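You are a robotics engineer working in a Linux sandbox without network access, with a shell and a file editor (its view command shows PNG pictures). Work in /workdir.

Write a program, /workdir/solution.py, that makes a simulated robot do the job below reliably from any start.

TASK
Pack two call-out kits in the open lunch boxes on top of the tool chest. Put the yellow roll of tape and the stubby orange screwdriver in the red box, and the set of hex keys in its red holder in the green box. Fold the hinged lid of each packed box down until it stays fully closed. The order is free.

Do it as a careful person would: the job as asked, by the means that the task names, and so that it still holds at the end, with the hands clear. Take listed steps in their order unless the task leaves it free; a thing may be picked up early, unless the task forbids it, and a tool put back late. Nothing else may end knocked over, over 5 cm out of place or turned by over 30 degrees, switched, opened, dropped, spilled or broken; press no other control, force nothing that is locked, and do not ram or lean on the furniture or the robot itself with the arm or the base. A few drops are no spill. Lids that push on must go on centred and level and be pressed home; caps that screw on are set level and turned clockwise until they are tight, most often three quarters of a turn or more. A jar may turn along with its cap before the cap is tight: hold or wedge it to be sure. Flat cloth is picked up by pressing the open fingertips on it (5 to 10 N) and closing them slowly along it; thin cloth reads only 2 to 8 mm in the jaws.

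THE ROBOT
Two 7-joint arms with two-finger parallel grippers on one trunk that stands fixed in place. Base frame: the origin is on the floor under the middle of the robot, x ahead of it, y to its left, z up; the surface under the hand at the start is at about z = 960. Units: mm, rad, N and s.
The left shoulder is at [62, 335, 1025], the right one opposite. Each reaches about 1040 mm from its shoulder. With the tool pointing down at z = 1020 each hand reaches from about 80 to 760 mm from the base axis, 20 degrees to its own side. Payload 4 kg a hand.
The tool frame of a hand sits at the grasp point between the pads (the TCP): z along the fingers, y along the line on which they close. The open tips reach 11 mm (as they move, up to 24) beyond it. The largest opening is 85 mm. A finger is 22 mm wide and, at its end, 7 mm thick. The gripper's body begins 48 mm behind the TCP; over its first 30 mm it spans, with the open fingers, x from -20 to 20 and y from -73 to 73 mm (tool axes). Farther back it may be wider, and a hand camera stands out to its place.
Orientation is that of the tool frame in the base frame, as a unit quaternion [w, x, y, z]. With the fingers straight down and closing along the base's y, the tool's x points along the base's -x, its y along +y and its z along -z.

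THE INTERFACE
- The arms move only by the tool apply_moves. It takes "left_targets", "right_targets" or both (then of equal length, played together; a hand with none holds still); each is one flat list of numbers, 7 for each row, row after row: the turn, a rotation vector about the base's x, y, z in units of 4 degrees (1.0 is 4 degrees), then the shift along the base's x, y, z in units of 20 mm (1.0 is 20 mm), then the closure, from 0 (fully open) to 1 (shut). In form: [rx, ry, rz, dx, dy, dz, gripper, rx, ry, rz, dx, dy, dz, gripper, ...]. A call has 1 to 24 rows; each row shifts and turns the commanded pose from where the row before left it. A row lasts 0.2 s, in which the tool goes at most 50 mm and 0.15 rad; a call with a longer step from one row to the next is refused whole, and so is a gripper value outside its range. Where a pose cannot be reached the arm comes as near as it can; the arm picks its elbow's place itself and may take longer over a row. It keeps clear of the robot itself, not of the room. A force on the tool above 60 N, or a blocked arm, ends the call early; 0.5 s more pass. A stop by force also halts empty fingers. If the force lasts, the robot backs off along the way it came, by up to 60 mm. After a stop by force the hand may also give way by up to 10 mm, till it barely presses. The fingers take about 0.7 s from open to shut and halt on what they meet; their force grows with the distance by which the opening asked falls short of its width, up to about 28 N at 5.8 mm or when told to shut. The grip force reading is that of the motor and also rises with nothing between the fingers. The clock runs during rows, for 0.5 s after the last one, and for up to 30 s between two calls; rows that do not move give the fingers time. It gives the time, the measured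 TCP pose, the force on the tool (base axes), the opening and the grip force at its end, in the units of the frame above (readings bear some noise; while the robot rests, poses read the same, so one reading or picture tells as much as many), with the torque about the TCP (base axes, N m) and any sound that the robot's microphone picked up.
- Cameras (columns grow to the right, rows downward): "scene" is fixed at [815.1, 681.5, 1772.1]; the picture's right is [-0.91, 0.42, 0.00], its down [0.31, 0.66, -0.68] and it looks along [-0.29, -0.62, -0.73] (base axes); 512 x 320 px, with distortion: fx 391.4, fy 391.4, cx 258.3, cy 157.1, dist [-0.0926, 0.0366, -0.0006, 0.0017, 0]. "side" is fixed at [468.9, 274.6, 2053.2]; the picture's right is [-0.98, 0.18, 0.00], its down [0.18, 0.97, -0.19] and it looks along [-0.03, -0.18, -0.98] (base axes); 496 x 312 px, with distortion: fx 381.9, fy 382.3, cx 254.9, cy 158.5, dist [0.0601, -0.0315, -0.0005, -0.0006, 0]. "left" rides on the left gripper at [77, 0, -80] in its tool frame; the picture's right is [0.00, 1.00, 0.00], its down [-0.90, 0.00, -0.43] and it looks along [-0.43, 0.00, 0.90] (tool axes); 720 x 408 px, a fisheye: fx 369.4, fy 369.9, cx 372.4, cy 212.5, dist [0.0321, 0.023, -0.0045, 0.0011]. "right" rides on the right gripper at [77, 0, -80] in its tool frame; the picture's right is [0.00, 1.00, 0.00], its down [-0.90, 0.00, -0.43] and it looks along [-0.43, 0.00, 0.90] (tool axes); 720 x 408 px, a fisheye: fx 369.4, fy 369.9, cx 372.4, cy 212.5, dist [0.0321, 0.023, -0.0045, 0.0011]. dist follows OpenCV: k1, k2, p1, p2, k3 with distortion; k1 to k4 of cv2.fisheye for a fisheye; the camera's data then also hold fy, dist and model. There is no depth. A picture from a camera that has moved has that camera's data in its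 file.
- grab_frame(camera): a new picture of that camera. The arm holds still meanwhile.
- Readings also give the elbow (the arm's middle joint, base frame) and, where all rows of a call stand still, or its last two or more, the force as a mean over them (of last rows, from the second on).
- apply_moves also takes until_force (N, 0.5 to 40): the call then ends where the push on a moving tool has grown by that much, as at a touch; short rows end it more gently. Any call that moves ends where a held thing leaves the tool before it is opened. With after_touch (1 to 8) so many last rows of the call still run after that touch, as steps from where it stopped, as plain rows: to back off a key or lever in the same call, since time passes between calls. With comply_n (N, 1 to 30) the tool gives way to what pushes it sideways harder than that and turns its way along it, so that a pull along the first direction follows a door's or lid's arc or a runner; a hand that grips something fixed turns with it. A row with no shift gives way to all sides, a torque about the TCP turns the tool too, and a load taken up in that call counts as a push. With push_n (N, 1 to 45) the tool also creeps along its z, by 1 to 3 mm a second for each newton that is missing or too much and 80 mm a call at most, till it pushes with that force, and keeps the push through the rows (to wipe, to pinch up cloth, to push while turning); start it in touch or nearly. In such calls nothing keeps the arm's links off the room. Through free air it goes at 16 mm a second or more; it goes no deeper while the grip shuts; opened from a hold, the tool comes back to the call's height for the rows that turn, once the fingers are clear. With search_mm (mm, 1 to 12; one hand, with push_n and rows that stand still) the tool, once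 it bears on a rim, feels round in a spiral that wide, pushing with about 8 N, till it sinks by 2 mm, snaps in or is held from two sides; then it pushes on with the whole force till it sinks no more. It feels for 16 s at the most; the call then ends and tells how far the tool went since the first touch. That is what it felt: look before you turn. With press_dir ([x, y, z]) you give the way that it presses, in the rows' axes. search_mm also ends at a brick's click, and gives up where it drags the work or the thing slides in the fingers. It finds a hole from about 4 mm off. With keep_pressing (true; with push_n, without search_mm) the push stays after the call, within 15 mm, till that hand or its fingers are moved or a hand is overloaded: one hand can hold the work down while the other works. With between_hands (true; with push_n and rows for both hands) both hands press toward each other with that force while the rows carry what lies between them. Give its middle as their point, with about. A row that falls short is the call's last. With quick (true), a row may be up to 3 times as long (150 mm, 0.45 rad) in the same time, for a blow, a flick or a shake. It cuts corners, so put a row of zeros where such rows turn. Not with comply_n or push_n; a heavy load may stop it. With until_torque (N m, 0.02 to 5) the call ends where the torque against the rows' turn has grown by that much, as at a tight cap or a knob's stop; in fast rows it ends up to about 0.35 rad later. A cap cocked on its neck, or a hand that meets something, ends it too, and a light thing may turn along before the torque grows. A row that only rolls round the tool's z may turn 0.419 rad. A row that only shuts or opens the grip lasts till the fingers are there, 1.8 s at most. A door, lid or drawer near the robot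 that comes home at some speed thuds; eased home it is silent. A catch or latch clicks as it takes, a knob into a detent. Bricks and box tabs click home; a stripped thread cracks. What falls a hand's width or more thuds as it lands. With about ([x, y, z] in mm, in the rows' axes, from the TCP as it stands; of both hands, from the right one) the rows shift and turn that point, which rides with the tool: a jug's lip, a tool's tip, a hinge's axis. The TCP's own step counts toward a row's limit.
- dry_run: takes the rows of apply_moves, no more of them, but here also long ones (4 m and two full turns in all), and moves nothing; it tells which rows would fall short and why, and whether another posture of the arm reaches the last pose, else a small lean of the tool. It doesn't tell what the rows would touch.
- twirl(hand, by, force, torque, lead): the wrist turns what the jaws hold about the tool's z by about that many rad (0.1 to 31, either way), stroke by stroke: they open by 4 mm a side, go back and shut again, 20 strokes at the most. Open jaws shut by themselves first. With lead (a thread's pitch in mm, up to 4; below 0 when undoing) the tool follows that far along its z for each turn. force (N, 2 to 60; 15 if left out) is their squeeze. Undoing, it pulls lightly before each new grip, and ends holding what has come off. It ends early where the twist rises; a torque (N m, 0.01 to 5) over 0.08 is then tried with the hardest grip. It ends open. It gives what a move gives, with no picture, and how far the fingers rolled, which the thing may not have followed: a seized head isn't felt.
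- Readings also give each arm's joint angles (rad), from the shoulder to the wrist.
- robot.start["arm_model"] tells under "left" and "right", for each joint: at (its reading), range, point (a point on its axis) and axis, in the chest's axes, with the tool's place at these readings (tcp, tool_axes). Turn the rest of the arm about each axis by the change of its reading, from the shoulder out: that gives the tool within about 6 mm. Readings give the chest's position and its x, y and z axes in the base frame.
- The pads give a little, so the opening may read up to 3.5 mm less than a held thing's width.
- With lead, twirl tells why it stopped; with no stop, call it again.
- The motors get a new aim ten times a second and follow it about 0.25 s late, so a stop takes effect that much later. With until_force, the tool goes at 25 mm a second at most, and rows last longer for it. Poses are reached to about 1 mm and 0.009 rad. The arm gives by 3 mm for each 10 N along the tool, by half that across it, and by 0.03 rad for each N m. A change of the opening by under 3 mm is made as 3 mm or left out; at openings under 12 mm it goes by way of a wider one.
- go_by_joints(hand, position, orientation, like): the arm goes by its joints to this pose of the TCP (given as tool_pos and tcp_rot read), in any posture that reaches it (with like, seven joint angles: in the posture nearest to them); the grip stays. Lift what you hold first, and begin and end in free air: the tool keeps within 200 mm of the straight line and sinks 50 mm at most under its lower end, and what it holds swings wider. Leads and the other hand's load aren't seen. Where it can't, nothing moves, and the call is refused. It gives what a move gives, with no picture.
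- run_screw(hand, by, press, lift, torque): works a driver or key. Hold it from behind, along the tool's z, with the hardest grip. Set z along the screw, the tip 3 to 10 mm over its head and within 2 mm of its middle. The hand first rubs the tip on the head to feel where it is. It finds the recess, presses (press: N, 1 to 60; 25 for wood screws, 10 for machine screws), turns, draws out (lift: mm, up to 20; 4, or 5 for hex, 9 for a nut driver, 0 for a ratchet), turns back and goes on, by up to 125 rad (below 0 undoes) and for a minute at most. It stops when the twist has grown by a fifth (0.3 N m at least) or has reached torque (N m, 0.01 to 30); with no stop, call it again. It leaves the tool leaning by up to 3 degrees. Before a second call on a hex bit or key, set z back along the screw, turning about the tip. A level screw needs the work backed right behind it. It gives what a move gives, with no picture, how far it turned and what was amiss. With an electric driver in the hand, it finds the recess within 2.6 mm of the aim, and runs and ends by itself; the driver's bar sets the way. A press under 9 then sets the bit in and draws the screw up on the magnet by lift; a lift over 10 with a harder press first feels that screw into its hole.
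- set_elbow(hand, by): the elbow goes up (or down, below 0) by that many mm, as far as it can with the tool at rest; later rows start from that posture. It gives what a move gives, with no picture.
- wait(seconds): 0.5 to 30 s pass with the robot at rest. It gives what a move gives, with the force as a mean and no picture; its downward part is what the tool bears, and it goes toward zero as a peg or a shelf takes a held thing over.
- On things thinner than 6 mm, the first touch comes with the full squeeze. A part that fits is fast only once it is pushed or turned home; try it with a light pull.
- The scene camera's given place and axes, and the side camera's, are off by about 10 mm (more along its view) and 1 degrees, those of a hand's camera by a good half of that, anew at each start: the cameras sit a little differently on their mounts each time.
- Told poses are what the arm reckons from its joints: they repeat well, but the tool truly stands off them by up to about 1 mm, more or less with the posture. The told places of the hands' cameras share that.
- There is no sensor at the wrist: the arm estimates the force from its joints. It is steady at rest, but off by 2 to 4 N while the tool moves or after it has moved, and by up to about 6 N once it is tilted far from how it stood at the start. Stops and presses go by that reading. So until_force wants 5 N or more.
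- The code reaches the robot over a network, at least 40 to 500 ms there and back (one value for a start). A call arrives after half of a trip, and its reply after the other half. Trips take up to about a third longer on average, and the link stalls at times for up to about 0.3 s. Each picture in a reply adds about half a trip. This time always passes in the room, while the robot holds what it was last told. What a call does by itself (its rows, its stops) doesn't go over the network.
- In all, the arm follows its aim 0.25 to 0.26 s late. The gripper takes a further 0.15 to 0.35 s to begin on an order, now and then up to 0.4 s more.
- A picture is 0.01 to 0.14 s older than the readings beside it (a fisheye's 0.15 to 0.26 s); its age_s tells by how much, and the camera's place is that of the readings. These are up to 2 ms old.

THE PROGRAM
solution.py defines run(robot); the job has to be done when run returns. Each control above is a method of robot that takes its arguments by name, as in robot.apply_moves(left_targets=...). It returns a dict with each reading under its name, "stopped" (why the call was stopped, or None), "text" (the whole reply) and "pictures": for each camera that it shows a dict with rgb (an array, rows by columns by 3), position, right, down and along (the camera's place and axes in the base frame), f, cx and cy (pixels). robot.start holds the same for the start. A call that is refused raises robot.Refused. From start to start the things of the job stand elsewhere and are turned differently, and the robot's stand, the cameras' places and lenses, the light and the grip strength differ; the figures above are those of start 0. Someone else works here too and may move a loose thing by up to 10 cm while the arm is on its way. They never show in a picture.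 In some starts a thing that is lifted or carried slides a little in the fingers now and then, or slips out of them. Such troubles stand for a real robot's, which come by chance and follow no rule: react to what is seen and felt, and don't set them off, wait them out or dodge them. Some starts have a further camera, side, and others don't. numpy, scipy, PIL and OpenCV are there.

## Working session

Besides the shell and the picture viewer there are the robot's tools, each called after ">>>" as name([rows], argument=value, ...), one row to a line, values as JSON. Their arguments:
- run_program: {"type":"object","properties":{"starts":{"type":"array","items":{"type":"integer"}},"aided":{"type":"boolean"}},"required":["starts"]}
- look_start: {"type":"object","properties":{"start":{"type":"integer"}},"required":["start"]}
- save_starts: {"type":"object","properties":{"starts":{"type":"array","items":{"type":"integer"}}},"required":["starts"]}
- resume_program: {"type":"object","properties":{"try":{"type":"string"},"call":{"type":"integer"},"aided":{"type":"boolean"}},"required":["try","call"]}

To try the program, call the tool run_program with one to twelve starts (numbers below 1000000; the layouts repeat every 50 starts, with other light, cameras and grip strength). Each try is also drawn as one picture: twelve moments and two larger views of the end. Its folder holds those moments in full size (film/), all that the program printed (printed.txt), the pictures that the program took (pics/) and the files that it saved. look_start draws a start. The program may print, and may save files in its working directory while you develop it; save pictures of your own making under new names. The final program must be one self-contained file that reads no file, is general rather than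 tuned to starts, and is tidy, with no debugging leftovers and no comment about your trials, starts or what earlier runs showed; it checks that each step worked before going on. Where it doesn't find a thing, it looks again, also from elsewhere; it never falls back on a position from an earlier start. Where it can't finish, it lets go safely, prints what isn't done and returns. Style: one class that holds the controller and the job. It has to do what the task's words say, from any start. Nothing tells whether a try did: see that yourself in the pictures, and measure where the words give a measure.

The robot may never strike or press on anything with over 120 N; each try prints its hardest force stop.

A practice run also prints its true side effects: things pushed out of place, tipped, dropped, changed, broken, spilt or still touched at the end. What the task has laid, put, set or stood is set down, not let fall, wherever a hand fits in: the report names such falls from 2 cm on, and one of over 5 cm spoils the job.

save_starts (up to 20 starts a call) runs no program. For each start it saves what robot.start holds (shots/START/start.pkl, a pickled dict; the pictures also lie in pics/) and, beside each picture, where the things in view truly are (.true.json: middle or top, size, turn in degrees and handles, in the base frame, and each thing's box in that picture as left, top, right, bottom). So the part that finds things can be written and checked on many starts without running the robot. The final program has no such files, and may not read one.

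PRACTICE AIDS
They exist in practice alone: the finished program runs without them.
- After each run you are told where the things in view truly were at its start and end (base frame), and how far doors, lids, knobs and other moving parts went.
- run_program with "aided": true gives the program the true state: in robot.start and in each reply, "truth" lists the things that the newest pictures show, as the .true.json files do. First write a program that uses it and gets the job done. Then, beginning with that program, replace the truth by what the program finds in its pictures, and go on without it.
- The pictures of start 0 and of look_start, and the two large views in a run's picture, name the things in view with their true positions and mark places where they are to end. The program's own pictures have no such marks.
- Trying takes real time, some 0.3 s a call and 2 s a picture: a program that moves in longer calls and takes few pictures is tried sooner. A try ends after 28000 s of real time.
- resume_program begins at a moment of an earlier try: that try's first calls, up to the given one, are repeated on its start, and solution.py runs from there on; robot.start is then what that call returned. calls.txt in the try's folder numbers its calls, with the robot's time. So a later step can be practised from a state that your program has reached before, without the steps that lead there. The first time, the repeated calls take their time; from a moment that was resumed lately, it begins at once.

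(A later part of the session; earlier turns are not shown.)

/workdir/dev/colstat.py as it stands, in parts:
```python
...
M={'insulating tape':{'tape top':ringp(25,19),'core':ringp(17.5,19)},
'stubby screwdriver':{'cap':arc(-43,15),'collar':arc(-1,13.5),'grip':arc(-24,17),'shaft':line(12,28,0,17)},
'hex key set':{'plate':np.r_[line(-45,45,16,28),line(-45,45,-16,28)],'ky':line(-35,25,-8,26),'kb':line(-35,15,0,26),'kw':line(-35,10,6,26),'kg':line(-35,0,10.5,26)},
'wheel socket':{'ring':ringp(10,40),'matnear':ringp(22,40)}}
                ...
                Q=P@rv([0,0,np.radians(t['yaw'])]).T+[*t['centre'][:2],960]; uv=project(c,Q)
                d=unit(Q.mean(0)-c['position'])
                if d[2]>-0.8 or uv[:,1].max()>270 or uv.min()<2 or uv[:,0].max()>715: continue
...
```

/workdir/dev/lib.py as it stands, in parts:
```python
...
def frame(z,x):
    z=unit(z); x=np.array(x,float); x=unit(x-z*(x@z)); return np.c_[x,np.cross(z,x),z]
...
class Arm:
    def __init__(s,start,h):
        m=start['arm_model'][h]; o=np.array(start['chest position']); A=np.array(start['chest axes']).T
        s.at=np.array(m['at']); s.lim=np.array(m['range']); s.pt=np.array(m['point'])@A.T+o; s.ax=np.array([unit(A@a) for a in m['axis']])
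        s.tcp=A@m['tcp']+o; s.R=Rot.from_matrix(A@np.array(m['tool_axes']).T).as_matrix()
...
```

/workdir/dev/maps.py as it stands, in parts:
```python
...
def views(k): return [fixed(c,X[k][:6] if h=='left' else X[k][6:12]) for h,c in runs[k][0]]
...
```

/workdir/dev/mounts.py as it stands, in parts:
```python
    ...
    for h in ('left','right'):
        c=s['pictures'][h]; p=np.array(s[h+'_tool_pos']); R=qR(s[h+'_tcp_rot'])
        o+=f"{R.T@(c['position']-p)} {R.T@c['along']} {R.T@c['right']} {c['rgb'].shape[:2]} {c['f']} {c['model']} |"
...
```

```bash
mkdir -p /workdir/dev && cd /workdir/dev && cat > packer.py <<'E'
"""Packs two call-out kits into the lunch boxes on the tool chest and shuts the lids.

Things are found by matching coloured 3D models to the hand cameras' pictures.
Grasps, places and paths are chosen by their clearance from all that was found.
Lengths are in mm, angles in rad; a pose is a 4 x 4 matrix in the base frame.
"""
from types import SimpleNamespace

import cv2
import numpy as np
from scipy.ndimage import map_coordinates
from scipy.sparse.csgraph import dijkstra
from scipy.spatial.transform import Rotation

DEG = np.pi / 180
SIDE = {"left": 1, "right": -1}
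OTHER = {"left": "right", "right": "left"}
RED, ORANGE, YELLOW, GREEN, BLUE, LIGHT, DULL = range(7)

MAT = 960.0                       # height of the chest's top
CHEST = (225.0, 334.0)            # half sizes of its rim
BOX = (105.0, 70.0, 26.5)         # half sizes and corner radius of a box's rim
BOX_RINGS = ((0.0, 9.8), (7.0, 5.5), (43.0, 0.0))                 # height, inset
LID_RINGS = ((0.0, 0.0), (22.3, 3.4), (26.3, 7.5), (29.4, 17.0))
BOX_FLOOR = 3.0
HINGE = (71.8, 44.0)              # its y and z in the box's frame
LID_OPEN = 105 * DEG

UPPER_ARM, FOREARM, HAND = 420.8, 314.3, 309.5
WIDE = 85.0                       # largest opening of the jaws
HOVER = 70.0                      # height of the hand over a grasp or a place

# Tool poses of the left hand, mirrored for the right: x, y, z, heading, tilt, roll.
PARK = (400, 400, 1330, -35, 45, 0)
LOOKOUTS = ((450, 130, 1360, -5, 45, 0), (590, 70, 1280, -20, 30, 65),
            (610, 310, 1300, -15, 28, -55))
MORE_LOOKOUTS = ((430, 220, 1240, -15, 15, 0), (680, 170, 1260, -15, 40, -100),
                 (660, 330, 1260, 0, 35, 100))


def shift(x=0.0, y=0.0, z=0.0):
    """Translations; array arguments give an array of poses."""
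    vector = np.stack(np.broadcast_arrays(x, y, z), -1)
    pose = np.tile(np.eye(4), vector.shape[:-1] + (1, 1))
    pose[..., :3, 3] = vector
    return pose


def turn(x=0.0, y=0.0, z=0.0):
    """Rotations by a rotation vector; array arguments give an array of poses."""
    vector = np.stack(np.broadcast_arrays(x, y, z), -1).astype(float)
    pose = np.tile(np.eye(4), vector.shape[:-1] + (1, 1))
    matrix = Rotation.from_rotvec(vector.reshape(-1, 3)).as_matrix()
    pose[..., :3, :3] = matrix.reshape(vector.shape[:-1] + (3, 3))
    return pose


def moved(pose, points):
    """The points (n x 3) as each of the poses carries them."""
    return points @ pose[..., :3, :3].swapaxes(-1, -2) + pose[..., None, :3, 3]


def combos(*axes):
    """All combinations of the values, as one flat array for each axis."""
    return [axis.ravel() for axis in np.meshgrid(*axes, indexing="ij")]


def ramp(value, zero, one):
    return np.clip((value - zero) / (one - zero), 0, 1)


def outline(a, b, corner, z, inset=0.0, count=5):
    """Points round a rectangle with rounded corners, count on each corner."""
    angle = (np.linspace(0, 1, count) + np.arange(4)[:, None]).ravel() * np.pi / 2
    sx, sy = np.repeat([[1, -1, -1, 1], [1, 1, -1, -1]], count, axis=1)
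    radius = corner - inset
    return np.c_[sx * (a - corner) + radius * np.cos(angle),
                 sy * (b - corner) + radius * np.sin(angle), np.full(4 * count, z)]


DOWN = turn(x=np.pi)


class KitPacker:
    """Finds the things on the chest, packs the boxes and shuts them."""

    def __init__(self, robot):
        self.robot = robot
        self.state = robot.start
        self.rng = np.random.default_rng(0)
        self.jaws = {hand: WIDE for hand in SIDE}           # openings asked for
        self.load = {hand: None for hand in SIDE}           # items held
        self.mount = {hand: np.zeros(6) for hand in SIDE}   # camera corrections
        self.clicks = 0
        body = np.array(robot.start["chest axes"]).T
        self.shoulder = {hand: body @ robot.start["arm_model"][hand]["point"][1]
                         + robot.start["chest position"] for hand in SIDE}
        self.chest = self.thing("tool chest", [self.chest_shape()])
        red = self.thing("red box", [self.box_shape(RED, LID_OPEN)], colour=RED)
        green = self.thing("green box", [self.box_shape(GREEN, LID_OPEN)], colour=GREEN)
        self.boxes = [red, green]
        self.items = [self.thing("tape", self.tape_shapes(), box=red),
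                      self.thing("screwdriver", self.driver_shapes(), box=red),
                      self.thing("hex key set", self.key_set_shapes(), box=green)]
        self.socket = self.thing("socket", [self.socket_shape()])
        self.things = self.boxes + self.items + [self.socket]

    # ------------------------------------------------------------------ models

    @staticmethod
    def thing(name, shapes, **more):
        """Something to be found; it has one shape for each way in which it can lie."""
        return SimpleNamespace(name=name, shapes=shapes, shape=shapes[0], pose=None,
                               shut=False, **more)

    @staticmethod
    def marks(points, normals, colour, wanted=True):
        """Surface points that show a colour (or must not): point, normal, colour, sense."""
        rows = np.zeros((len(points), 8))
        rows[:, :3], rows[:, 3:6], rows[:, 6:] = points, normals, (colour, wanted)
        return rows

    def ring(self, radius, z, slope, colour, wanted=True, count=12):
        """Marks round the z axis; slope is the normal's angle from +z in degrees."""
        spokes = turn(z=np.arange(count) * 2 * np.pi / count)[:, :3, :3]
        normal = (np.sin(slope * DEG), 0, np.cos(slope * DEG))
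        return self.marks(spokes @ (radius, 0, z), spokes @ normal, colour, wanted)

    def strip(self, x0, x1, y, z, normal, colour, wanted=True, count=7):
        points = np.c_[np.linspace(x0, x1, count), np.full((count, 2), (y, z))]
        return self.marks(points, normal, colour, wanted)

    @staticmethod
    def posed(marks, pose):
        return np.c_[moved(pose, marks[:, :3]), marks[:, 3:6] @ pose[:3, :3].T, marks[:, 6:]]

    @staticmethod
    def slab(pose, a, b, corner, height, wall=0.0, edge=0.0):
        """A solid with rounded corners that stands on its pose; with a wall, an open tube."""
        return SimpleNamespace(pose=pose, a=a, b=b, corner=corner, height=height,
                               wall=wall, edge=edge)

    def shape(self, marks, slabs, **more):
        marks = self.rng.permutation(np.vstack(marks))
        marks = marks[marks[:, 5] > -0.6]
        radius = np.hypot(marks[:, 0], marks[:, 1]).max()
        return SimpleNamespace(marks=marks, slabs=slabs, radius=radius, **more)

    def chest_shape(self):
        a, b = CHEST
        marks = []
        for quarter, (along, out) in enumerate([(a, b), (b, a)] * 2):
            for y, z, colour in ((out, 12, BLUE), (out - 14, 0, DULL)):
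                side = self.strip(20 - along, along - 20, y, z, (0, 0, 1), colour, count=20)
                marks.append(self.posed(side, turn(z=quarter * np.pi / 2)))
        rim = self.slab(shift(), a + 4, b + 4, 1, 12, wall=8)
        bench = self.slab(shift(a + 320), 300, 900, 1, 45)
        bench_things = self.slab(shift(a + 425), 300, 900, 1, 900)
        post = self.slab(shift(a + 25, -b - 125), 45, 45, 1, 900)
        cabinets = self.slab(shift(0, -b - 330), a, 300, 1, 50)
        return self.shape(marks, [rim, bench, bench_things, post, cabinets], symmetry=2)

    @staticmethod
    def lid_pose(angle):
        return shift(0, *HINGE) @ turn(x=-angle) @ shift(y=-HINGE[0])

    def lid_slab(self, angle):
        return self.slab(self.lid_pose(angle) @ shift(z=-4), *BOX, LID_RINGS[-1][0] + 4, edge=10)

    def box_shape(self, colour, angle):
        def loop(z, inset):
            corners = outline(*BOX, z, inset)
            return np.vstack([np.linspace(p, q, int(np.linalg.norm(q - p) / 9) + 1, endpoint=False)
                              for p, q in zip(corners, np.roll(corners, -1, 0))])

        x, y = combos(np.linspace(-84, 84, 19), np.linspace(-50, 50, 12))
        lid = [loop(z, inset) for z, inset in ((1, 1), (12, 3), (23, 5), (28, 14))]
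        lid.append(np.c_[x, y, np.full(len(x), 29)])
        base = [loop(z, inset) for z, inset in ((7, 6), (19, 4), (31, 3), (42, 1))]
        points = np.vstack(base + [moved(self.lid_pose(angle), np.vstack(lid))])
        walls = self.slab(shift(), *BOX, BOX_RINGS[-1][0], wall=4)
        foot = self.slab(shift(), *BOX, 12, wall=10)
        catch = self.slab(self.lid_pose(angle) @ shift(0, -BOX[1] - 1, -20), 30, 4, 1, 36)
        return self.shape([self.marks(points, (0, 0, 1), colour)],
                          [walls, foot, self.lid_slab(angle), catch], symmetry=1, angle=angle)

    def tape_shapes(self):
        marks = [self.ring(22, 19, 0, YELLOW), self.ring(29, 19, 0, YELLOW, count=16),
                 self.ring(31, 5, 90, YELLOW), self.ring(31, 13, 90, YELLOW),
                 self.ring(4, 19, 0, YELLOW, False, 4), self.ring(12, 19, 0, YELLOW, False)]
        return [self.shape(marks, [self.slab(shift(), 31, 31, 31, 19)],
                           symmetry=24, width=62, height=19, holds=(0,))]

    def driver_shapes(self):
        profile = ((-47, 5, 170, ORANGE), (-45.5, 11, 140, ORANGE), (-42, 15.5, 110, ORANGE),
                   (-35, 17, 90, DULL), (-25, 17, 90, DULL), (-14, 15, 80, DULL),
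                   (-5, 12.5, 90, ORANGE), (2, 13.5, 90, ORANGE), (5, 8, 10, ORANGE))
        lying = shift(z=16.5) @ turn(y=np.pi / 2)
        marks = [self.posed(self.ring(r, x, slope, colour), lying) for x, r, slope, colour in profile]
        marks.append(self.strip(10, 30, 0, 17, (0, 0, 1), LIGHT))
        marks += [self.strip(16, 44, y, 17, (0, 0, 1), LIGHT, False, 4) for y in (-9, 9)]
        slabs = [self.slab(shift(-21), 27, 18, 8, 33, edge=14),
                 self.slab(shift(26, 0, 13), 22, 3.5, 3, 7)]
        return [self.shape(marks, slabs, symmetry=1, width=36, height=33, holds=(-25, -29, -21))]

    def key_set_shapes(self):
        up = (0, 0, 1)
        marks = [self.strip(-43, 31, -7.5, 26, up, YELLOW), self.strip(-43, 21, 0, 26, up, BLUE),
                 self.strip(-41, 14, 6, 26, up, LIGHT)]
        for side in (-1, 1):
            marks.append(self.strip(-51, 51, 16 * side, 27.5, up, RED, count=11))
            marks += [self.strip(-50, 50, 18 * side, z, (0, side, 0), RED) for z in (4, 16)]
        return [self.shape(marks, [self.slab(shift(), 52.5, 18, 1, 28)],
                           symmetry=1, width=36, height=28, holds=(0, -14, 14, -28, 28))]

    def socket_shape(self):
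        marks = [self.ring(10, 40, 0, LIGHT), self.ring(18, 40, 0, LIGHT, False),
                 self.ring(13.5, 22, 90, DULL), self.ring(2, 40, 0, DULL, count=4)]
        return self.shape(marks, [self.slab(shift(), 15, 15, 15, 41)], symmetry=24)

    # ------------------------------------------------------------------ pictures

    def view(self, hand, picture):
        """A picture with its colour maps and the robot's own parts that may hide things."""
        rgb = cv2.GaussianBlur(picture["rgb"].astype(np.float32), (0, 0), 0.6)
        hue, sat, value = cv2.split(cv2.cvtColor(rgb, cv2.COLOR_RGB2HSV))
        greys = value[(sat < 0.35) & (value > 25)]
        level = np.clip(np.percentile(greys, 20), 45, 85) if greys.size else 60
        vivid = ramp(sat, 0.16, 0.28) * ramp(sat * value, 22, 45)
        bands = ((0, 14), (33, 16), (58, 15), (120, 36), (212, 24))
        maps = [vivid * ramp(np.abs((hue - middle + 180) % 360 - 180), half + 4, half - 4)
                for middle, half in bands]
        maps.append(ramp(value / level, 1.5, 2.3) * ramp(sat, 0.45, 0.3))
        maps.append(ramp(value / level, 2.6, 1.9) * ramp(sat * value, 65, 35))
        per_mm = picture["f"] / (picture["position"][2] - MAT)
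        red, green, blue = cv2.split(rgb)
        redness, greenness = red - np.maximum(green, blue), green - np.maximum(red, blue)
        is_red = (redness > 0.22 * value + 6) & (np.abs(green - blue) < 0.45 * redness)
        camera = np.eye(4)
        camera[:3] = np.c_[picture["right"], picture["down"], picture["along"], picture["position"]]
        return SimpleNamespace(
            hand=hand, picture=picture, camera=camera, size=value.shape,
            maps={blur: np.stack([cv2.GaussianBlur(np.uint8(255 * m), (0, 0), mm * per_mm)
                                  for m in maps]) for blur, mm in (("coarse", 5), ("fine", 1.2))},
            tint={RED: (redness, is_red), GREEN: (greenness, greenness > 0.13 * value + 5)},
            robot=np.vstack([self.arm_now(arm) for arm in SIDE]))

    def camera(self, view):
        mount = self.mount[view.hand]
        return view.camera @ shift(*mount[:3]) @ turn(*mount[3:] / 1000)

    def project(self, view, points):
        """Pixels of the points in a fisheye picture, and their distances."""
        camera, lens = self.camera(view), view.picture
        x, y, z = np.moveaxis((points - camera[:3, 3]) @ camera[:3, :3], -1, 0)
        off_axis = np.sqrt(x * x + y * y) + 1e-9
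        angle = np.minimum(np.arctan2(off_axis, z), 1.6)
        scale = angle * np.polyval([*lens["dist"][::-1], 1], angle * angle) / off_axis
        pixels = np.stack([lens["f"] * x * scale + lens["cx"], lens["fy"] * y * scale + lens["cy"]], -1)
        return pixels, np.sqrt(off_axis * off_axis + z * z)

    def cover(self, view, thing):
        """Distances, at a quarter of the picture's size, of all that can hide the thing."""
        balls = [view.robot]
        for other in self.things:
            if other is not thing and other.pose is not None:
                points = moved(other.pose, other.shape.marks[:, :3])
                balls.append(np.c_[points, np.full(len(points), 6.0)])
        balls = np.vstack(balls)
        pixels, distance = self.project(view, balls[:, :3])
        radius = view.picture["f"] * balls[:, 3] / distance
        height, width = view.size
        near = (np.abs(pixels - (width / 2, height / 2)) < (width / 2, height / 2) + radius[:, None]).all(1)
        near &= distance > 2 * balls[:, 3]
        depth = np.full((height // 4 + 1, width // 4 + 1), np.inf, np.float32)
        for i in np.flatnonzero(near)[np.argsort(-distance[near])]:
            cv2.circle(depth, (int(pixels[i, 0] * 4), int(pixels[i, 1] * 4)), int(radius[i] * 4),
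                       float(distance[i]), -1, shift=4)
        return depth

    @staticmethod
    def in_sight(view, cover, pixels, distance):
        """Which points the view shows, and their nearest rows and columns."""
        height, width = view.size
        column = np.clip(pixels[..., 0] + 0.5, 0, width - 1).astype(int)
        row = np.clip(pixels[..., 1] + 0.5, 0, height - 1).astype(int)
        framed = (column > 0) & (column < width - 1) & (row > 0) & (row < height - 1)
        return framed & (distance < cover[row // 4, column // 4] + 8), row, column

    def agreement(self, marks, poses, sights, blur):
        """How well the marks match at each pose (0 to 1), and the share that the best view shows."""
        points = moved(poses, marks[:, :3])
        normals = marks[:, 3:6] @ poses[:, :3, :3].swapaxes(1, 2)
        colour, wanted = marks[:, 6].astype(int), marks[:, 7] > 0
        kind = 2 * colour + wanted
        groups = (kind[:, None] == np.unique(kind)).astype(float)
        hits = looks = shown = most = 0
        for view, cover in sights:
            pixels, distance = self.project(view, points)
            visible, row, column = self.in_sight(view, cover, pixels, distance)
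            towards = self.camera(view)[:3, 3] - points
            facing = ramp(np.einsum("mnk,mnk->mn", towards, normals) / distance, 0.1, 0.4)
            weight = visible * facing * (400 / distance) ** 2
            found = view.maps[blur][colour, row, column] / 255
            hits = hits + (weight * np.where(wanted, found, 1 - found)) @ groups
            looks = looks + weight @ groups
            shown = np.maximum(shown, (visible * facing).sum(1) / (facing.sum(1) + 1e-6))
        doubt = 0.05 * groups.sum(0)
        share = (hits + 0.2 * doubt) / (looks + doubt)
        return np.exp(np.log(share + 0.02).mean(1)), shown

    def polish(self, shape, pose, sights, steps=(4, 2, 1, 0.5)):
        """Climbs to the best match near a pose; gives the pose, its score and the share shown."""
        x, y, spin = combos((0, -1, 1), (0, -1, 1), (0, -1, 1) if shape.symmetry < 24 else (0,))
        for step in steps:
            for _ in range(6):
                poses = pose @ shift(step * x, step * y) @ turn(z=step * spin / shape.radius)
                score, shown = self.agreement(shape.marks[:150], poses, sights,
                                              "coarse" if step > 3 else "fine")
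                best = score.argmax()
                pose = poses[best]
                if best == 0:
                    break
        return pose, score[best], shown[best]

    def support(self, x, y):
        """Height of what a small thing rests on: the floor of a box, or the mat."""
        z = np.full(np.shape(x), MAT)
        for box in self.boxes:
            if box.pose is not None:
                local = moved(np.linalg.inv(box.pose), np.stack([x, y, z], -1).reshape(-1, 3))
                z = z + BOX_FLOOR * (np.abs(local[:, :2]) < BOX[:2]).all(1).reshape(z.shape)
        return z

    def candidates(self, shape, sights, spots, count):
        """The best distinct matches of a shape near the spots: pose, score, share shown."""
        marks = shape.marks[:120]
        spun = np.vstack([self.posed(part, turn(z=2.4 * i))
                          for i, part in enumerate(np.array_split(np.vstack([marks, marks]), 30))])
        rough = np.concatenate([self.agreement(spun, part, sights, "coarse")[0]
                                for part in np.array_split(spots, len(spots) // 400 + 1)])
        yaws = turn(z=np.arange(24 // shape.symmetry) * np.pi / 12)
        poses = (spots[np.argsort(-rough)[:80], None] @ yaws).reshape(-1, 4, 4)
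        score = self.agreement(marks, poses, sights, "coarse")[0]
        found = []
        for _ in range(count):
            pose = poses[score.argmax()]
            found.append(self.polish(shape, pose, sights, (8, 4, 2, 1, 0.5)))
            score[self.apart(poses, pose, shape) < 0.5 * shape.radius] = 0
        return sorted(found, key=lambda match: -match[1])

    @staticmethod
    def apart(poses, pose, shape):
        """About how far the shape's points lie apart between the poses."""
        gap = np.linalg.norm(poses[..., :3, 3] - pose[:3, 3], axis=-1)
        spin = np.linalg.norm(poses[..., :3, 0] - pose[:3, 0], axis=-1)
        return gap + shape.radius * spin * (shape.symmetry < 24)

    def mat_spots(self, step, margin):
        """Positions all over the chest's top."""
        x, y = combos(*[np.arange(margin - half, half - margin + 1, step) for half in CHEST])
        return self.chest.pose @ shift(x, y)

    def find_chest(self, views):
        sights = [(view, self.cover(view, self.chest)) for view in views]
        x, y, yaw = combos(np.arange(450, 780, 8), np.arange(-160, 161, 8), np.array([-4, 0, 4]) * DEG)
        poses, shape = shift(x, y, MAT) @ turn(z=yaw), self.chest.shape
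        score = np.concatenate([self.agreement(shape.marks[:120], part, sights, "coarse")[0]
                                for part in np.array_split(poses, 10)])
        pose, score, _ = self.polish(shape, poses[score.argmax()], sights)
        self.chest.pose = pose if score > 0.4 else None
        return score

    def find_small(self, thing, views):
        """Searches the whole top for an item or the socket."""
        sights = [(view, self.cover(view, thing)) for view in views]
        spots = self.mat_spots(8, 12)
        spots[:, 2, 3] = self.support(spots[:, 0, 3], spots[:, 1, 3])
        matches = [(*self.candidates(shape, sights, spots, 5)[0], shape) for shape in thing.shapes]
        pose, score, shown, thing.shape = max(matches, key=lambda match: match[1])
        thing.pose = pose if score > 0.55 and shown > 0.5 else None
        return score, shown

    # ------------------------------------------------------------------ box outlines

    def box_parts(self, angle):
        """Corners of the two convex parts of a box, its base and its lid."""
        base, lid = (np.vstack([outline(*BOX, z, inset) for z, inset in rings])
                     for rings in (BOX_RINGS, LID_RINGS))
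        return base, moved(self.lid_pose(angle), lid)

    @staticmethod
    def silhouette(eye, parts):
        """Points on the outline of convex parts: two corners and a share between them."""
        def flat(points, basis):
            local = (points - eye) @ basis
            return np.float32(local[:, :2] / np.maximum(local[:, 2:], 1) * 400), local[:, 2]

        hulls, first = [], 0
        for part in parts:
            along = part.mean(0) - eye
            along /= np.linalg.norm(along)
            across = np.cross(along, (1, 0.01, 0))
            across /= np.linalg.norm(across)
            basis = np.c_[across, np.cross(along, across), along]
            points, depth = flat(part, basis)
            order = cv2.convexHull(points, returnPoints=False)[:, 0]
            if depth.min() > 10:
                hulls.append((basis, points[order], order + first))
            first += len(part)
        corners, samples = np.vstack(parts), [np.zeros((0, 3))]
        for basis, _, order in hulls:
            rows = []
            for i, j in zip(order, np.roll(order, -1)):
                count = int(np.linalg.norm(corners[i] - corners[j]) / 8 + 0.7)
                rows += [(i, j, (k + 0.5) / count) for k in range(count)]
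            rows = np.array(rows)
            points = KitPacker.between(corners, rows)
            for other, hull, _ in hulls:
                if other is not basis:
                    rows = rows[[cv2.pointPolygonTest(hull, (float(u), float(v)), True) < -8
                                 for u, v in flat(points, other)[0]]]
            samples.append(rows)
        return np.vstack(samples)

    @staticmethod
    def between(corners, rows):
        first, second = corners[rows[:, 0].astype(int)], corners[rows[:, 1].astype(int)]
        return first + rows[:, 2:] * (second - first)

    def edges(self, view, cover, colour, parts, window):
        """Looks across a box's expected outline for the edge of its colour."""
        corners = np.vstack(parts)
        rows = self.silhouette(self.camera(view)[:3, 3], parts)
        pixels, distance = self.project(view, self.between(corners, rows))
        visible = self.in_sight(view, cover, pixels, distance - 1000 * 0)[0]
        rows, pixels = rows[visible], pixels[visible]
        per_mm = np.clip(view.picture["f"] / distance[visible], 0.8, 3)[:, None]
        tangent = self.project(view, self.between(corners, rows + (0, 0, 0.01)))[0] - pixels
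        normal = tangent[:, ::-1] * (1, -1) / np.linalg.norm(tangent, axis=1, keepdims=True)
        offsets = np.arange(-window - 3, window + 3.1, 0.5)
        probes = pixels[:, None] + offsets[:, None] * (normal * per_mm)[:, None]
        tint, inside = (map_coordinates(np.float32(layer), probes.T[::-1], order=1, cval=np.nan).T
                        for layer in view.tint[colour])
        offsets = offsets[6:-6]
        fall = np.where((inside[:, :-12] > 0.5) & (inside[:, 12:] < 0.5), tint[:, 4:-8] - tint[:, 8:-4], 0)
        peak = (fall * np.exp(-0.5 * (offsets / window) ** 2)).argmax(1)
        top = fall[np.arange(len(peak)), peak]
        weight = np.maximum(fall - top[:, None] / 2, 0) * (np.abs(offsets - offsets[peak, None]) < 2.6)
        offset = weight @ offsets / (weight.sum(1) + 1e-6)
        found = top > 6
        return SimpleNamespace(expected=len(rows), rows=rows[found], normal=(normal / per_mm)[found],
                               pixels=(pixels + offset[:, None] * normal * per_mm)[found])

    def fit_boxes(self, boxes, views, windows, calibrate=False):
        """Fits poses and lids (and the cameras' mounts) to the outlines in the views.

        Gives for each box and view how many outline points were expected and found.
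        """
        covers = [[self.cover(view, box) for view in views] for box in boxes]
        starts = [(box.pose, box.shape.angle) for box in boxes]
        mounts = np.concatenate([self.mount[hand] for hand in SIDE])
        change = np.zeros(4 * len(boxes) + 12 * calibrate)
        spread = np.r_[[20, 20, 20, 1 if calibrate else 20] * len(boxes), ([5] * 3 + [10] * 3) * 4][:len(change)]
        spread[4 * len(boxes):] = np.tile([5, 5, 5, 10, 10, 10], 2 * calibrate)

        def assume(values):
            if calibrate:
                self.mount = dict(zip(SIDE, (mounts + values[-12:]).reshape(2, 6)))
            return [(pose @ shift(x, y) @ turn(z=spin / 100), angle + lid / 100)
                    for (pose, angle), (x, y, spin, lid) in zip(starts, values[:4 * len(boxes)].reshape(-1, 4))]

        def parts(values):
            return [[moved(pose, part) for part in self.box_parts(angle)] for pose, angle in assume(values)]

        def misses(values):
            return np.concatenate([
                ((self.project(view, self.between(np.vstack(shape), edge.rows))[0] - edge.pixels) * edge.normal).sum(1)
                for shape, row in zip(parts(values), seen) for view, edge in zip(views, row)])

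        for window in windows:
            seen = [[self.edges(view, cover, box.colour, shape, window) for view, cover in zip(views, row)]
                    for box, shape, row in zip(boxes, parts(change), covers)]
            for _ in range(2):
                miss = misses(change)
                slope = np.stack([(misses(change + 1e-3 * unit) - miss) / 1e-3 for unit in np.eye(len(change))], 1)
                weighted = slope.T / (1 + (5 * miss / window) ** 2)
                change -= np.linalg.solve(weighted @ slope + np.diag(spread ** -2.0),
                                          weighted @ miss + change / spread ** 2)
        for box, (pose, angle) in zip(boxes, assume(change)):
            box.pose, box.shape = pose, self.box_shape(box.colour, angle)
        return np.array([[(edge.expected, len(edge.rows)) for edge in row] for row in seen])

    def find_box(self, box, views):
        """Searches the whole top for a box."""
        sights = [(view, self.cover(view, box)) for view in views]
        shape, best = box.shape, (0.0, None, box.shape)
        for pose, _, _ in self.candidates(shape, sights, self.mat_spots(16, 40), 3):
            box.pose, box.shape = pose, shape
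            expected, found = self.fit_boxes([box], views, (16, 9, 6))[0].sum(0)
            best = max(best, (found / (expected + 20), box.pose, box.shape), key=lambda fit: fit[0])
        score, box.pose, box.shape = best
        if score < 0.5:
            box.pose, box.shape = None, shape
        return score

    # ------------------------------------------------------------------ the arms' shape

    def tool(self, hand):
        w, x, y, z = self.state[hand + "_tcp_rot"]
        return shift(*self.state[hand + "_tool_pos"]) @ turn(*Rotation.from_quat([x, y, z, w]).as_rotvec())

    def gap(self, hand):
        return self.state[hand + "_finger_gap"]

    @staticmethod
    def tip(gap):
        """How far the fingertips reach beyond the TCP at an opening."""
        return 24.3 - 57 * (1 - np.sqrt(1 - ((gap / 2 - 5) / 57) ** 2))

    def hand_balls(self, gap):
        """The hand as balls in the tool's frame (x, y, z, radius), the 20 of the pads first."""
        tip, y = self.tip(gap), gap / 2
        finger = [(x, y + 3.7, tip - back, 3.7) for back in (3.7, 12) for x in (-7.5, 0, 7.5)]
        finger += [(x, y + r, tip - back, r) for back, r in ((22, 5), (33, 6.5)) for x in (-5.5, 5.5)]
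        links = [(x, side, z, r) for x in (-6, 6) for side, z, r in (
            (y + 16, tip - 52, 15), (y * 0.6 + 30, tip / 2 - 60, 16), (45 + 0.16 * y, -72, 18))]
        rest = [(0, 18, -70, 24), (-44, 10, -89, 17), (-44, 10, -106, 17), (58, 28, -150, 24)]
        paired = np.array(finger + links + rest)
        paired = np.stack([paired, paired * (1, -1, 1, 1)], 1).reshape(-1, 4)
        single = [(0, 0, z, 41) for z in range(-100, -251, -30)]
        single += [(0, 0, -280, 48), (0, 0, -HAND, 56), (83, 0, -92, 28), (55, 0, -108, 15), (58, 0, -150, 24)]
        return np.vstack([paired, single])

    def arm_now(self, hand):
        """Balls that cover a hand and its forearm as they stand."""
        tool, balls = self.tool(hand), self.hand_balls(self.gap(hand))
        forearm = np.linspace((tool @ (0, 0, -HAND, 1))[:3], self.state[hand + "_elbow"], 6)[1:]
        return np.vstack([np.c_[moved(tool, balls[:, :3]), balls[:, 3] + 2], np.c_[forearm, np.full(5, 52)]])
E
cat > tperc.py <<'E'
import sys,glob,pickle,time,numpy as np,cv2
from types import SimpleNamespace as NS
from packer import *
np.set_printoptions(precision=1,suppress=True,linewidth=200)
NAMES={'tape':'insulating tape','screwdriver':'stubby screwdriver','hex key set':'hex key set','socket':'wheel socket'}
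def err(t,truth):
    if t.pose is None: return 'LOST'
    if 'box' in t.name:
        T=sorted([x for x in truth if x['name']=='lunch box'],key=lambda x:-x['centre'][1]); T=T[t.name!='red box']
    else:
        T=[x for x in truth if x['name']==NAMES[t.name]]
        if not T: return '?'
        T=T[0]
    yaw=np.degrees(np.arctan2(t.pose[1,0],t.pose[0,0]))
    return np.r_[t.pose[:2,3]-T['centre'][:2],((yaw-T['yaw']+180)%360-180)*(t.shape.symmetry<24)]
def load(f):
    D=pickle.load(open(f,'rb')); K=KitPacker(NS(start=D['start']))
    V=[K.view(h,D['start']['pictures'][h]) for h in SIDE]
    for s in D['shots']: K.state=s['read']; V.append(K.view(s['cam'],s['pic']))
    return K,V,D
if __name__=='__main__':
  for f in sorted(glob.glob('../runs/00[78]*/survey.pkl'))[int(sys.argv[1]):int(sys.argv[2])]:
    t0=time.time(); K,V,D=load(f); T=D['truth']
    s=K.find_chest(V); print(f,'chest',round(s,2),K.chest.pose[:2,3],round(K.chest.pose[1,0]*57.3,1),round(time.time()-t0,1))
    for b in K.boxes: s=K.find_box(b,V); print('  ',b.name,round(s,2),err(b,T),round(b.shape.angle/DEG,1),round(time.time()-t0,1))
    for b in K.boxes: b.shape=K.box_shape(b.colour,LID_OPEN)
    r=K.fit_boxes(K.boxes,V,(14,8,5,4,3),True); print('  cal',K.mount,[err(b,T) for b in K.boxes],[round(b.shape.angle/DEG,1) for b in K.boxes],(r[...,1]/(r[...,0]+1e-9)).round(2).tolist(),round(time.time()-t0,1))
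    for t in K.items+[K.socket]: s=K.find_small(t,V); print('  ',t.name,np.round(s,2).tolist(),err(t,T),round(time.time()-t0,1))
E
OMP_NUM_THREADS=1 python3 tperc.py 0 3
```

```text
../runs/007_start0/survey.pkl chest 0.69 [610.   51.5] -0.3 0.7
   red box 0.91 [0.6 2.6 0.4] 105.7 1.4
   green box 0.95 [ 0.  -0.6  0.3] 104.1 2.0
  cal {'left': array([ 1.9, -0.2,  5.9, -2.8,  1.3,  9.7]), 'right': array([ -4.4,  -3.4,  -0.2,   4.2,  11.5, -10.2])} [array([ 0.6, -0.5,  0.1]), array([0.5, 0.4, 0.3])] [np.float64(104.9), np.float64(104.8)] [[1.0, 1.0, 1.0, 0.89, 1.0, 1.0, 1.0, 1.0, 1.0, 0.52], [0.85, 0.96, 1.0, 1.0, 1.0, 0.99, 0.95, 1.0, 0.98, 0.93]] 2.6
   tape [0.98, 1.0] [1.  0.5 0. ] 3.0
   screwdriver [0.85, 1.0] [-0.2  0.9  2.1] 3.8
   hex key set [0.77, 1.0] [-0.3  1.3 -1.1] 4.4
   socket [0.86, 1.0] [0.9 1.4 0. ] 4.7
../runs/007_start7/survey.pkl chest 0.64 [663.    3.1] 0.1 0.7
   red box 0.49 LOST 105.0 1.3
   green box 0.42 LOST 105.0 2.0Traceback (most recent call last):
  File "/workdir/dev/tperc.py", line 27, in <module>
    r=K.fit_boxes(K.boxes,V,(14,8,5,4,3),True); print('  cal',K.mount,[err(b,T) for b in K.boxes],[round(b.shape.angle/DEG,1) for b in K.boxes],(r[...,1]/(r[...,0]+1e-9)).round(2).tolist(),round(time.time()-t0,1))
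  File "/workdir/dev/packer.py", line 483, in fit_boxes
    for box, shape, row in zip(boxes, parts(change), covers)]
                                      ~~~~~^^^^^^^^
  File "/workdir/dev/packer.py", line 474, in parts
    return [[moved(pose, part) for part in self.box_parts(angle)] for pose, angle in assume(values)]
                                                                                     ~~~~~~^^^^^^^^
  File "/workdir/dev/packer.py", line 470, in assume
    return [(pose @ shift(x, y) @ turn(z=spin / 100), angle + lid / 100)
             ~~~~~^~~~~~~~~~~~~
ValueError: matmul: Input operand 0 does not have enough dimensions (has 0, gufunc core with signature (n?,k),(k,m?)->(n?,m?) requires 1)
```

```bash
cd /workdir/dev; cat > dbg.py <<'E'
from tperc import *
def draw(K,v,things=None):
    im=v.picture['rgb'][:,:,::-1].copy()
    for t in things or K.things+[K.chest]:
        if t.pose is None: continue
        if hasattr(t,'colour'):
            parts=[moved(t.pose,p) for p in K.box_parts(t.shape.angle)]; P=K.between(np.vstack(parts),K.silhouette(K.camera(v)[:3,3],parts))
        else: P=moved(t.pose,t.shape.marks[t.shape.marks[:,7]>0,:3])
        px,d=K.project(v,P); vis=K.in_sight(v,K.cover(v,t),px,d)[0]
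        for u,k in zip(px,vis):
            if np.abs(u).max()<2000: cv2.circle(im,tuple(np.round(u*16).astype(int)),14,(255,255,0) if k else (255,0,255),-1,cv2.LINE_AA,4)
    return im
def sheet(ims,nc=3,sc=0.85):
    ims=list(ims); ims+=[0*ims[0]]*(-len(ims)%nc)
    return cv2.resize(np.vstack([np.hstack(ims[i:i+nc]) for i in range(0,len(ims),nc)]),None,fx=sc,fy=sc,interpolation=cv2.INTER_AREA)
if __name__=='__main__':
    K,V,D=load(sorted(glob.glob('../runs/00[78]*/survey.pkl'))[int(sys.argv[1])]); K.find_chest(V)
    for box in K.boxes:
        sights=[(v,K.cover(v,box)) for v in V]; shape=box.shape
        for pose,s,sh in K.candidates(shape,sights,K.mat_spots(16,40),5):
            box.pose,box.shape=pose,shape; e0=err(box,D['truth']); r=K.fit_boxes([box],V,(16,9,6))[0]; print(box.name,round(s,2),e0,err(box,D['truth']),box.shape.angle/DEG,r.tolist())
    cv2.imwrite('/tmp/a.png',sheet([draw(K,v) for v in V]))
E
OMP_NUM_THREADS=1 python3 dbg.py 1
```

```text
red box 0.85 [-4.3 23.  -3.6] [-5.1 16.1 -3.9] 102.57586118319347 [[90, 19], [41, 20], [125, 75], [21, 3], [111, 71], [40, 28], [89, 28], [58, 40], [62, 46], [29, 5]]
red box 0.84 [ 15.2  30.8 -13.9] [ 11.   27.1 -10.6] 108.10266378216151 [[87, 40], [39, 2], [125, 38], [23, 8], [110, 37], [44, 20], [83, 18], [74, 49], [66, 37], [36, 24]]
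red box 0.83 [ 19.4  34.3 -19. ] [ 11.4  29.5 -14.4] 105.32680783360998 [[87, 31], [23, 0], [125, 38], [26, 4], [109, 41], [43, 11], [80, 11], [72, 36], [65, 35], [37, 24]]
red box 0.78 [ 26.1 -15.1 -84.8] [ 29.1 -22.1 -88.1] 106.74907602346349 [[61, 21], [53, 11], [119, 31], [126, 19], [111, 33], [31, 18], [85, 35], [122, 32], [79, 22], [48, 1]]
red box 0.74 [  44.5  -59.3 -115.5] [  40.9  -47.3 -112.1] 102.47029096288566 [[79, 37], [61, 10], [98, 8], [104, 38], [122, 13], [38, 0], [92, 29], [124, 25], [79, 7], [54, 7]]
green box 0.82 [ 21.  -23.8  12.8] [ 13.7 -12.3   8.6] 101.42762324151407 [[49, 20], [69, 21], [16, 13], [127, 54], [53, 47], [56, 21], [54, 24], [109, 46], [62, 11], [106, 39]]
green box 0.81 [ 21.7 -33.7  11.1] [ 15.5 -18.1   9.1] 103.509847385943 [[50, 29], [67, 9], [16, 13], [127, 52], [54, 44], [54, 13], [45, 26], [109, 37], [52, 12], [101, 26]]
green box 0.8 [ 27.3 -15.7  21.6] [18.9 -8.5 15.1] 104.17541370611545 [[37, 9], [64, 22], [20, 17], [127, 50], [66, 50], [62, 18], [45, 7], [109, 63], [55, 26], [104, 37]]
green box 0.78 [-18.2 -40.5 -15. ] [ -9.9 -34.4 -11. ] 104.04192167662306 [[44, 15], [75, 22], [13, 8], [125, 11], [67, 12], [23, 4], [35, 20], [115, 7], [43, 5], [101, 13]]
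green box 0.71 [21.6 27.6 84.6] [20.4 33.  90.5] 106.4864124499902 [[71, 1], [36, 14], [92, 14], [104, 24], [123, 49], [74, 28], [60, 24], [120, 71], [40, 16], [100, 35]]
```

```bash
cd /workdir/dev; cat > d2.py <<'E'
from dbg import *
K,V,D=load(sorted(glob.glob('../runs/00[78]*/survey.pkl'))[1]); K.find_chest(V)
T=sorted([x for x in D['truth'] if x['name']=='lunch box'],key=lambda x:-x['centre'][1])
print([(t['centre'],t['yaw']) for t in T])
for b,t in zip(K.boxes,T):
    b.pose=shift(*t['centre'][:2],960)@turn(z=t['yaw']*DEG)
for b in K.boxes:
    sights=[(v,K.cover(v,b)) for v in V]
    print([K.agreement(b.shape.marks[:150],b.pose[None],[s],'fine')[0].round(2)[0] for s in sights],K.agreement(b.shape.marks[:150],b.pose[None],sights,'coarse'),K.polish(b.shape,b.pose,sights)[1:])
ims=[draw(K,v) for v in V[:6]]+[cv2.merge([v.maps['fine'][BLUE],v.maps['fine'][GREEN],v.maps['fine'][RED]]) for v in V[:6]]
cv2.imwrite('/tmp/a.png',sheet(ims))
E
OMP_NUM_THREADS=1 python3 d2.py
```

```text
[([564.0, 235.0, 981.0], 176.0), ([612.0, -253.0, 981.0], 12.0)]
[np.float64(0.78), np.float64(0.82), np.float64(0.96), np.float64(0.57), np.float64(0.95), np.float64(0.44), np.float64(0.75), np.float64(0.58), np.float64(0.55), np.float64(0.42)] (array([0.8]), array([1.])) (np.float64(0.8485240982171903), np.float64(0.9999999933333334))
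[np.float64(0.43), np.float64(0.85), np.float64(0.54), np.float64(0.71), np.float64(0.66), np.float64(0.52), np.float64(0.58), np.float64(0.83), np.float64(0.89), np.float64(0.85)] (array([0.7]), array([1.])) (np.float64(0.8187162340535389), np.float64(0.9999999933333334))
```

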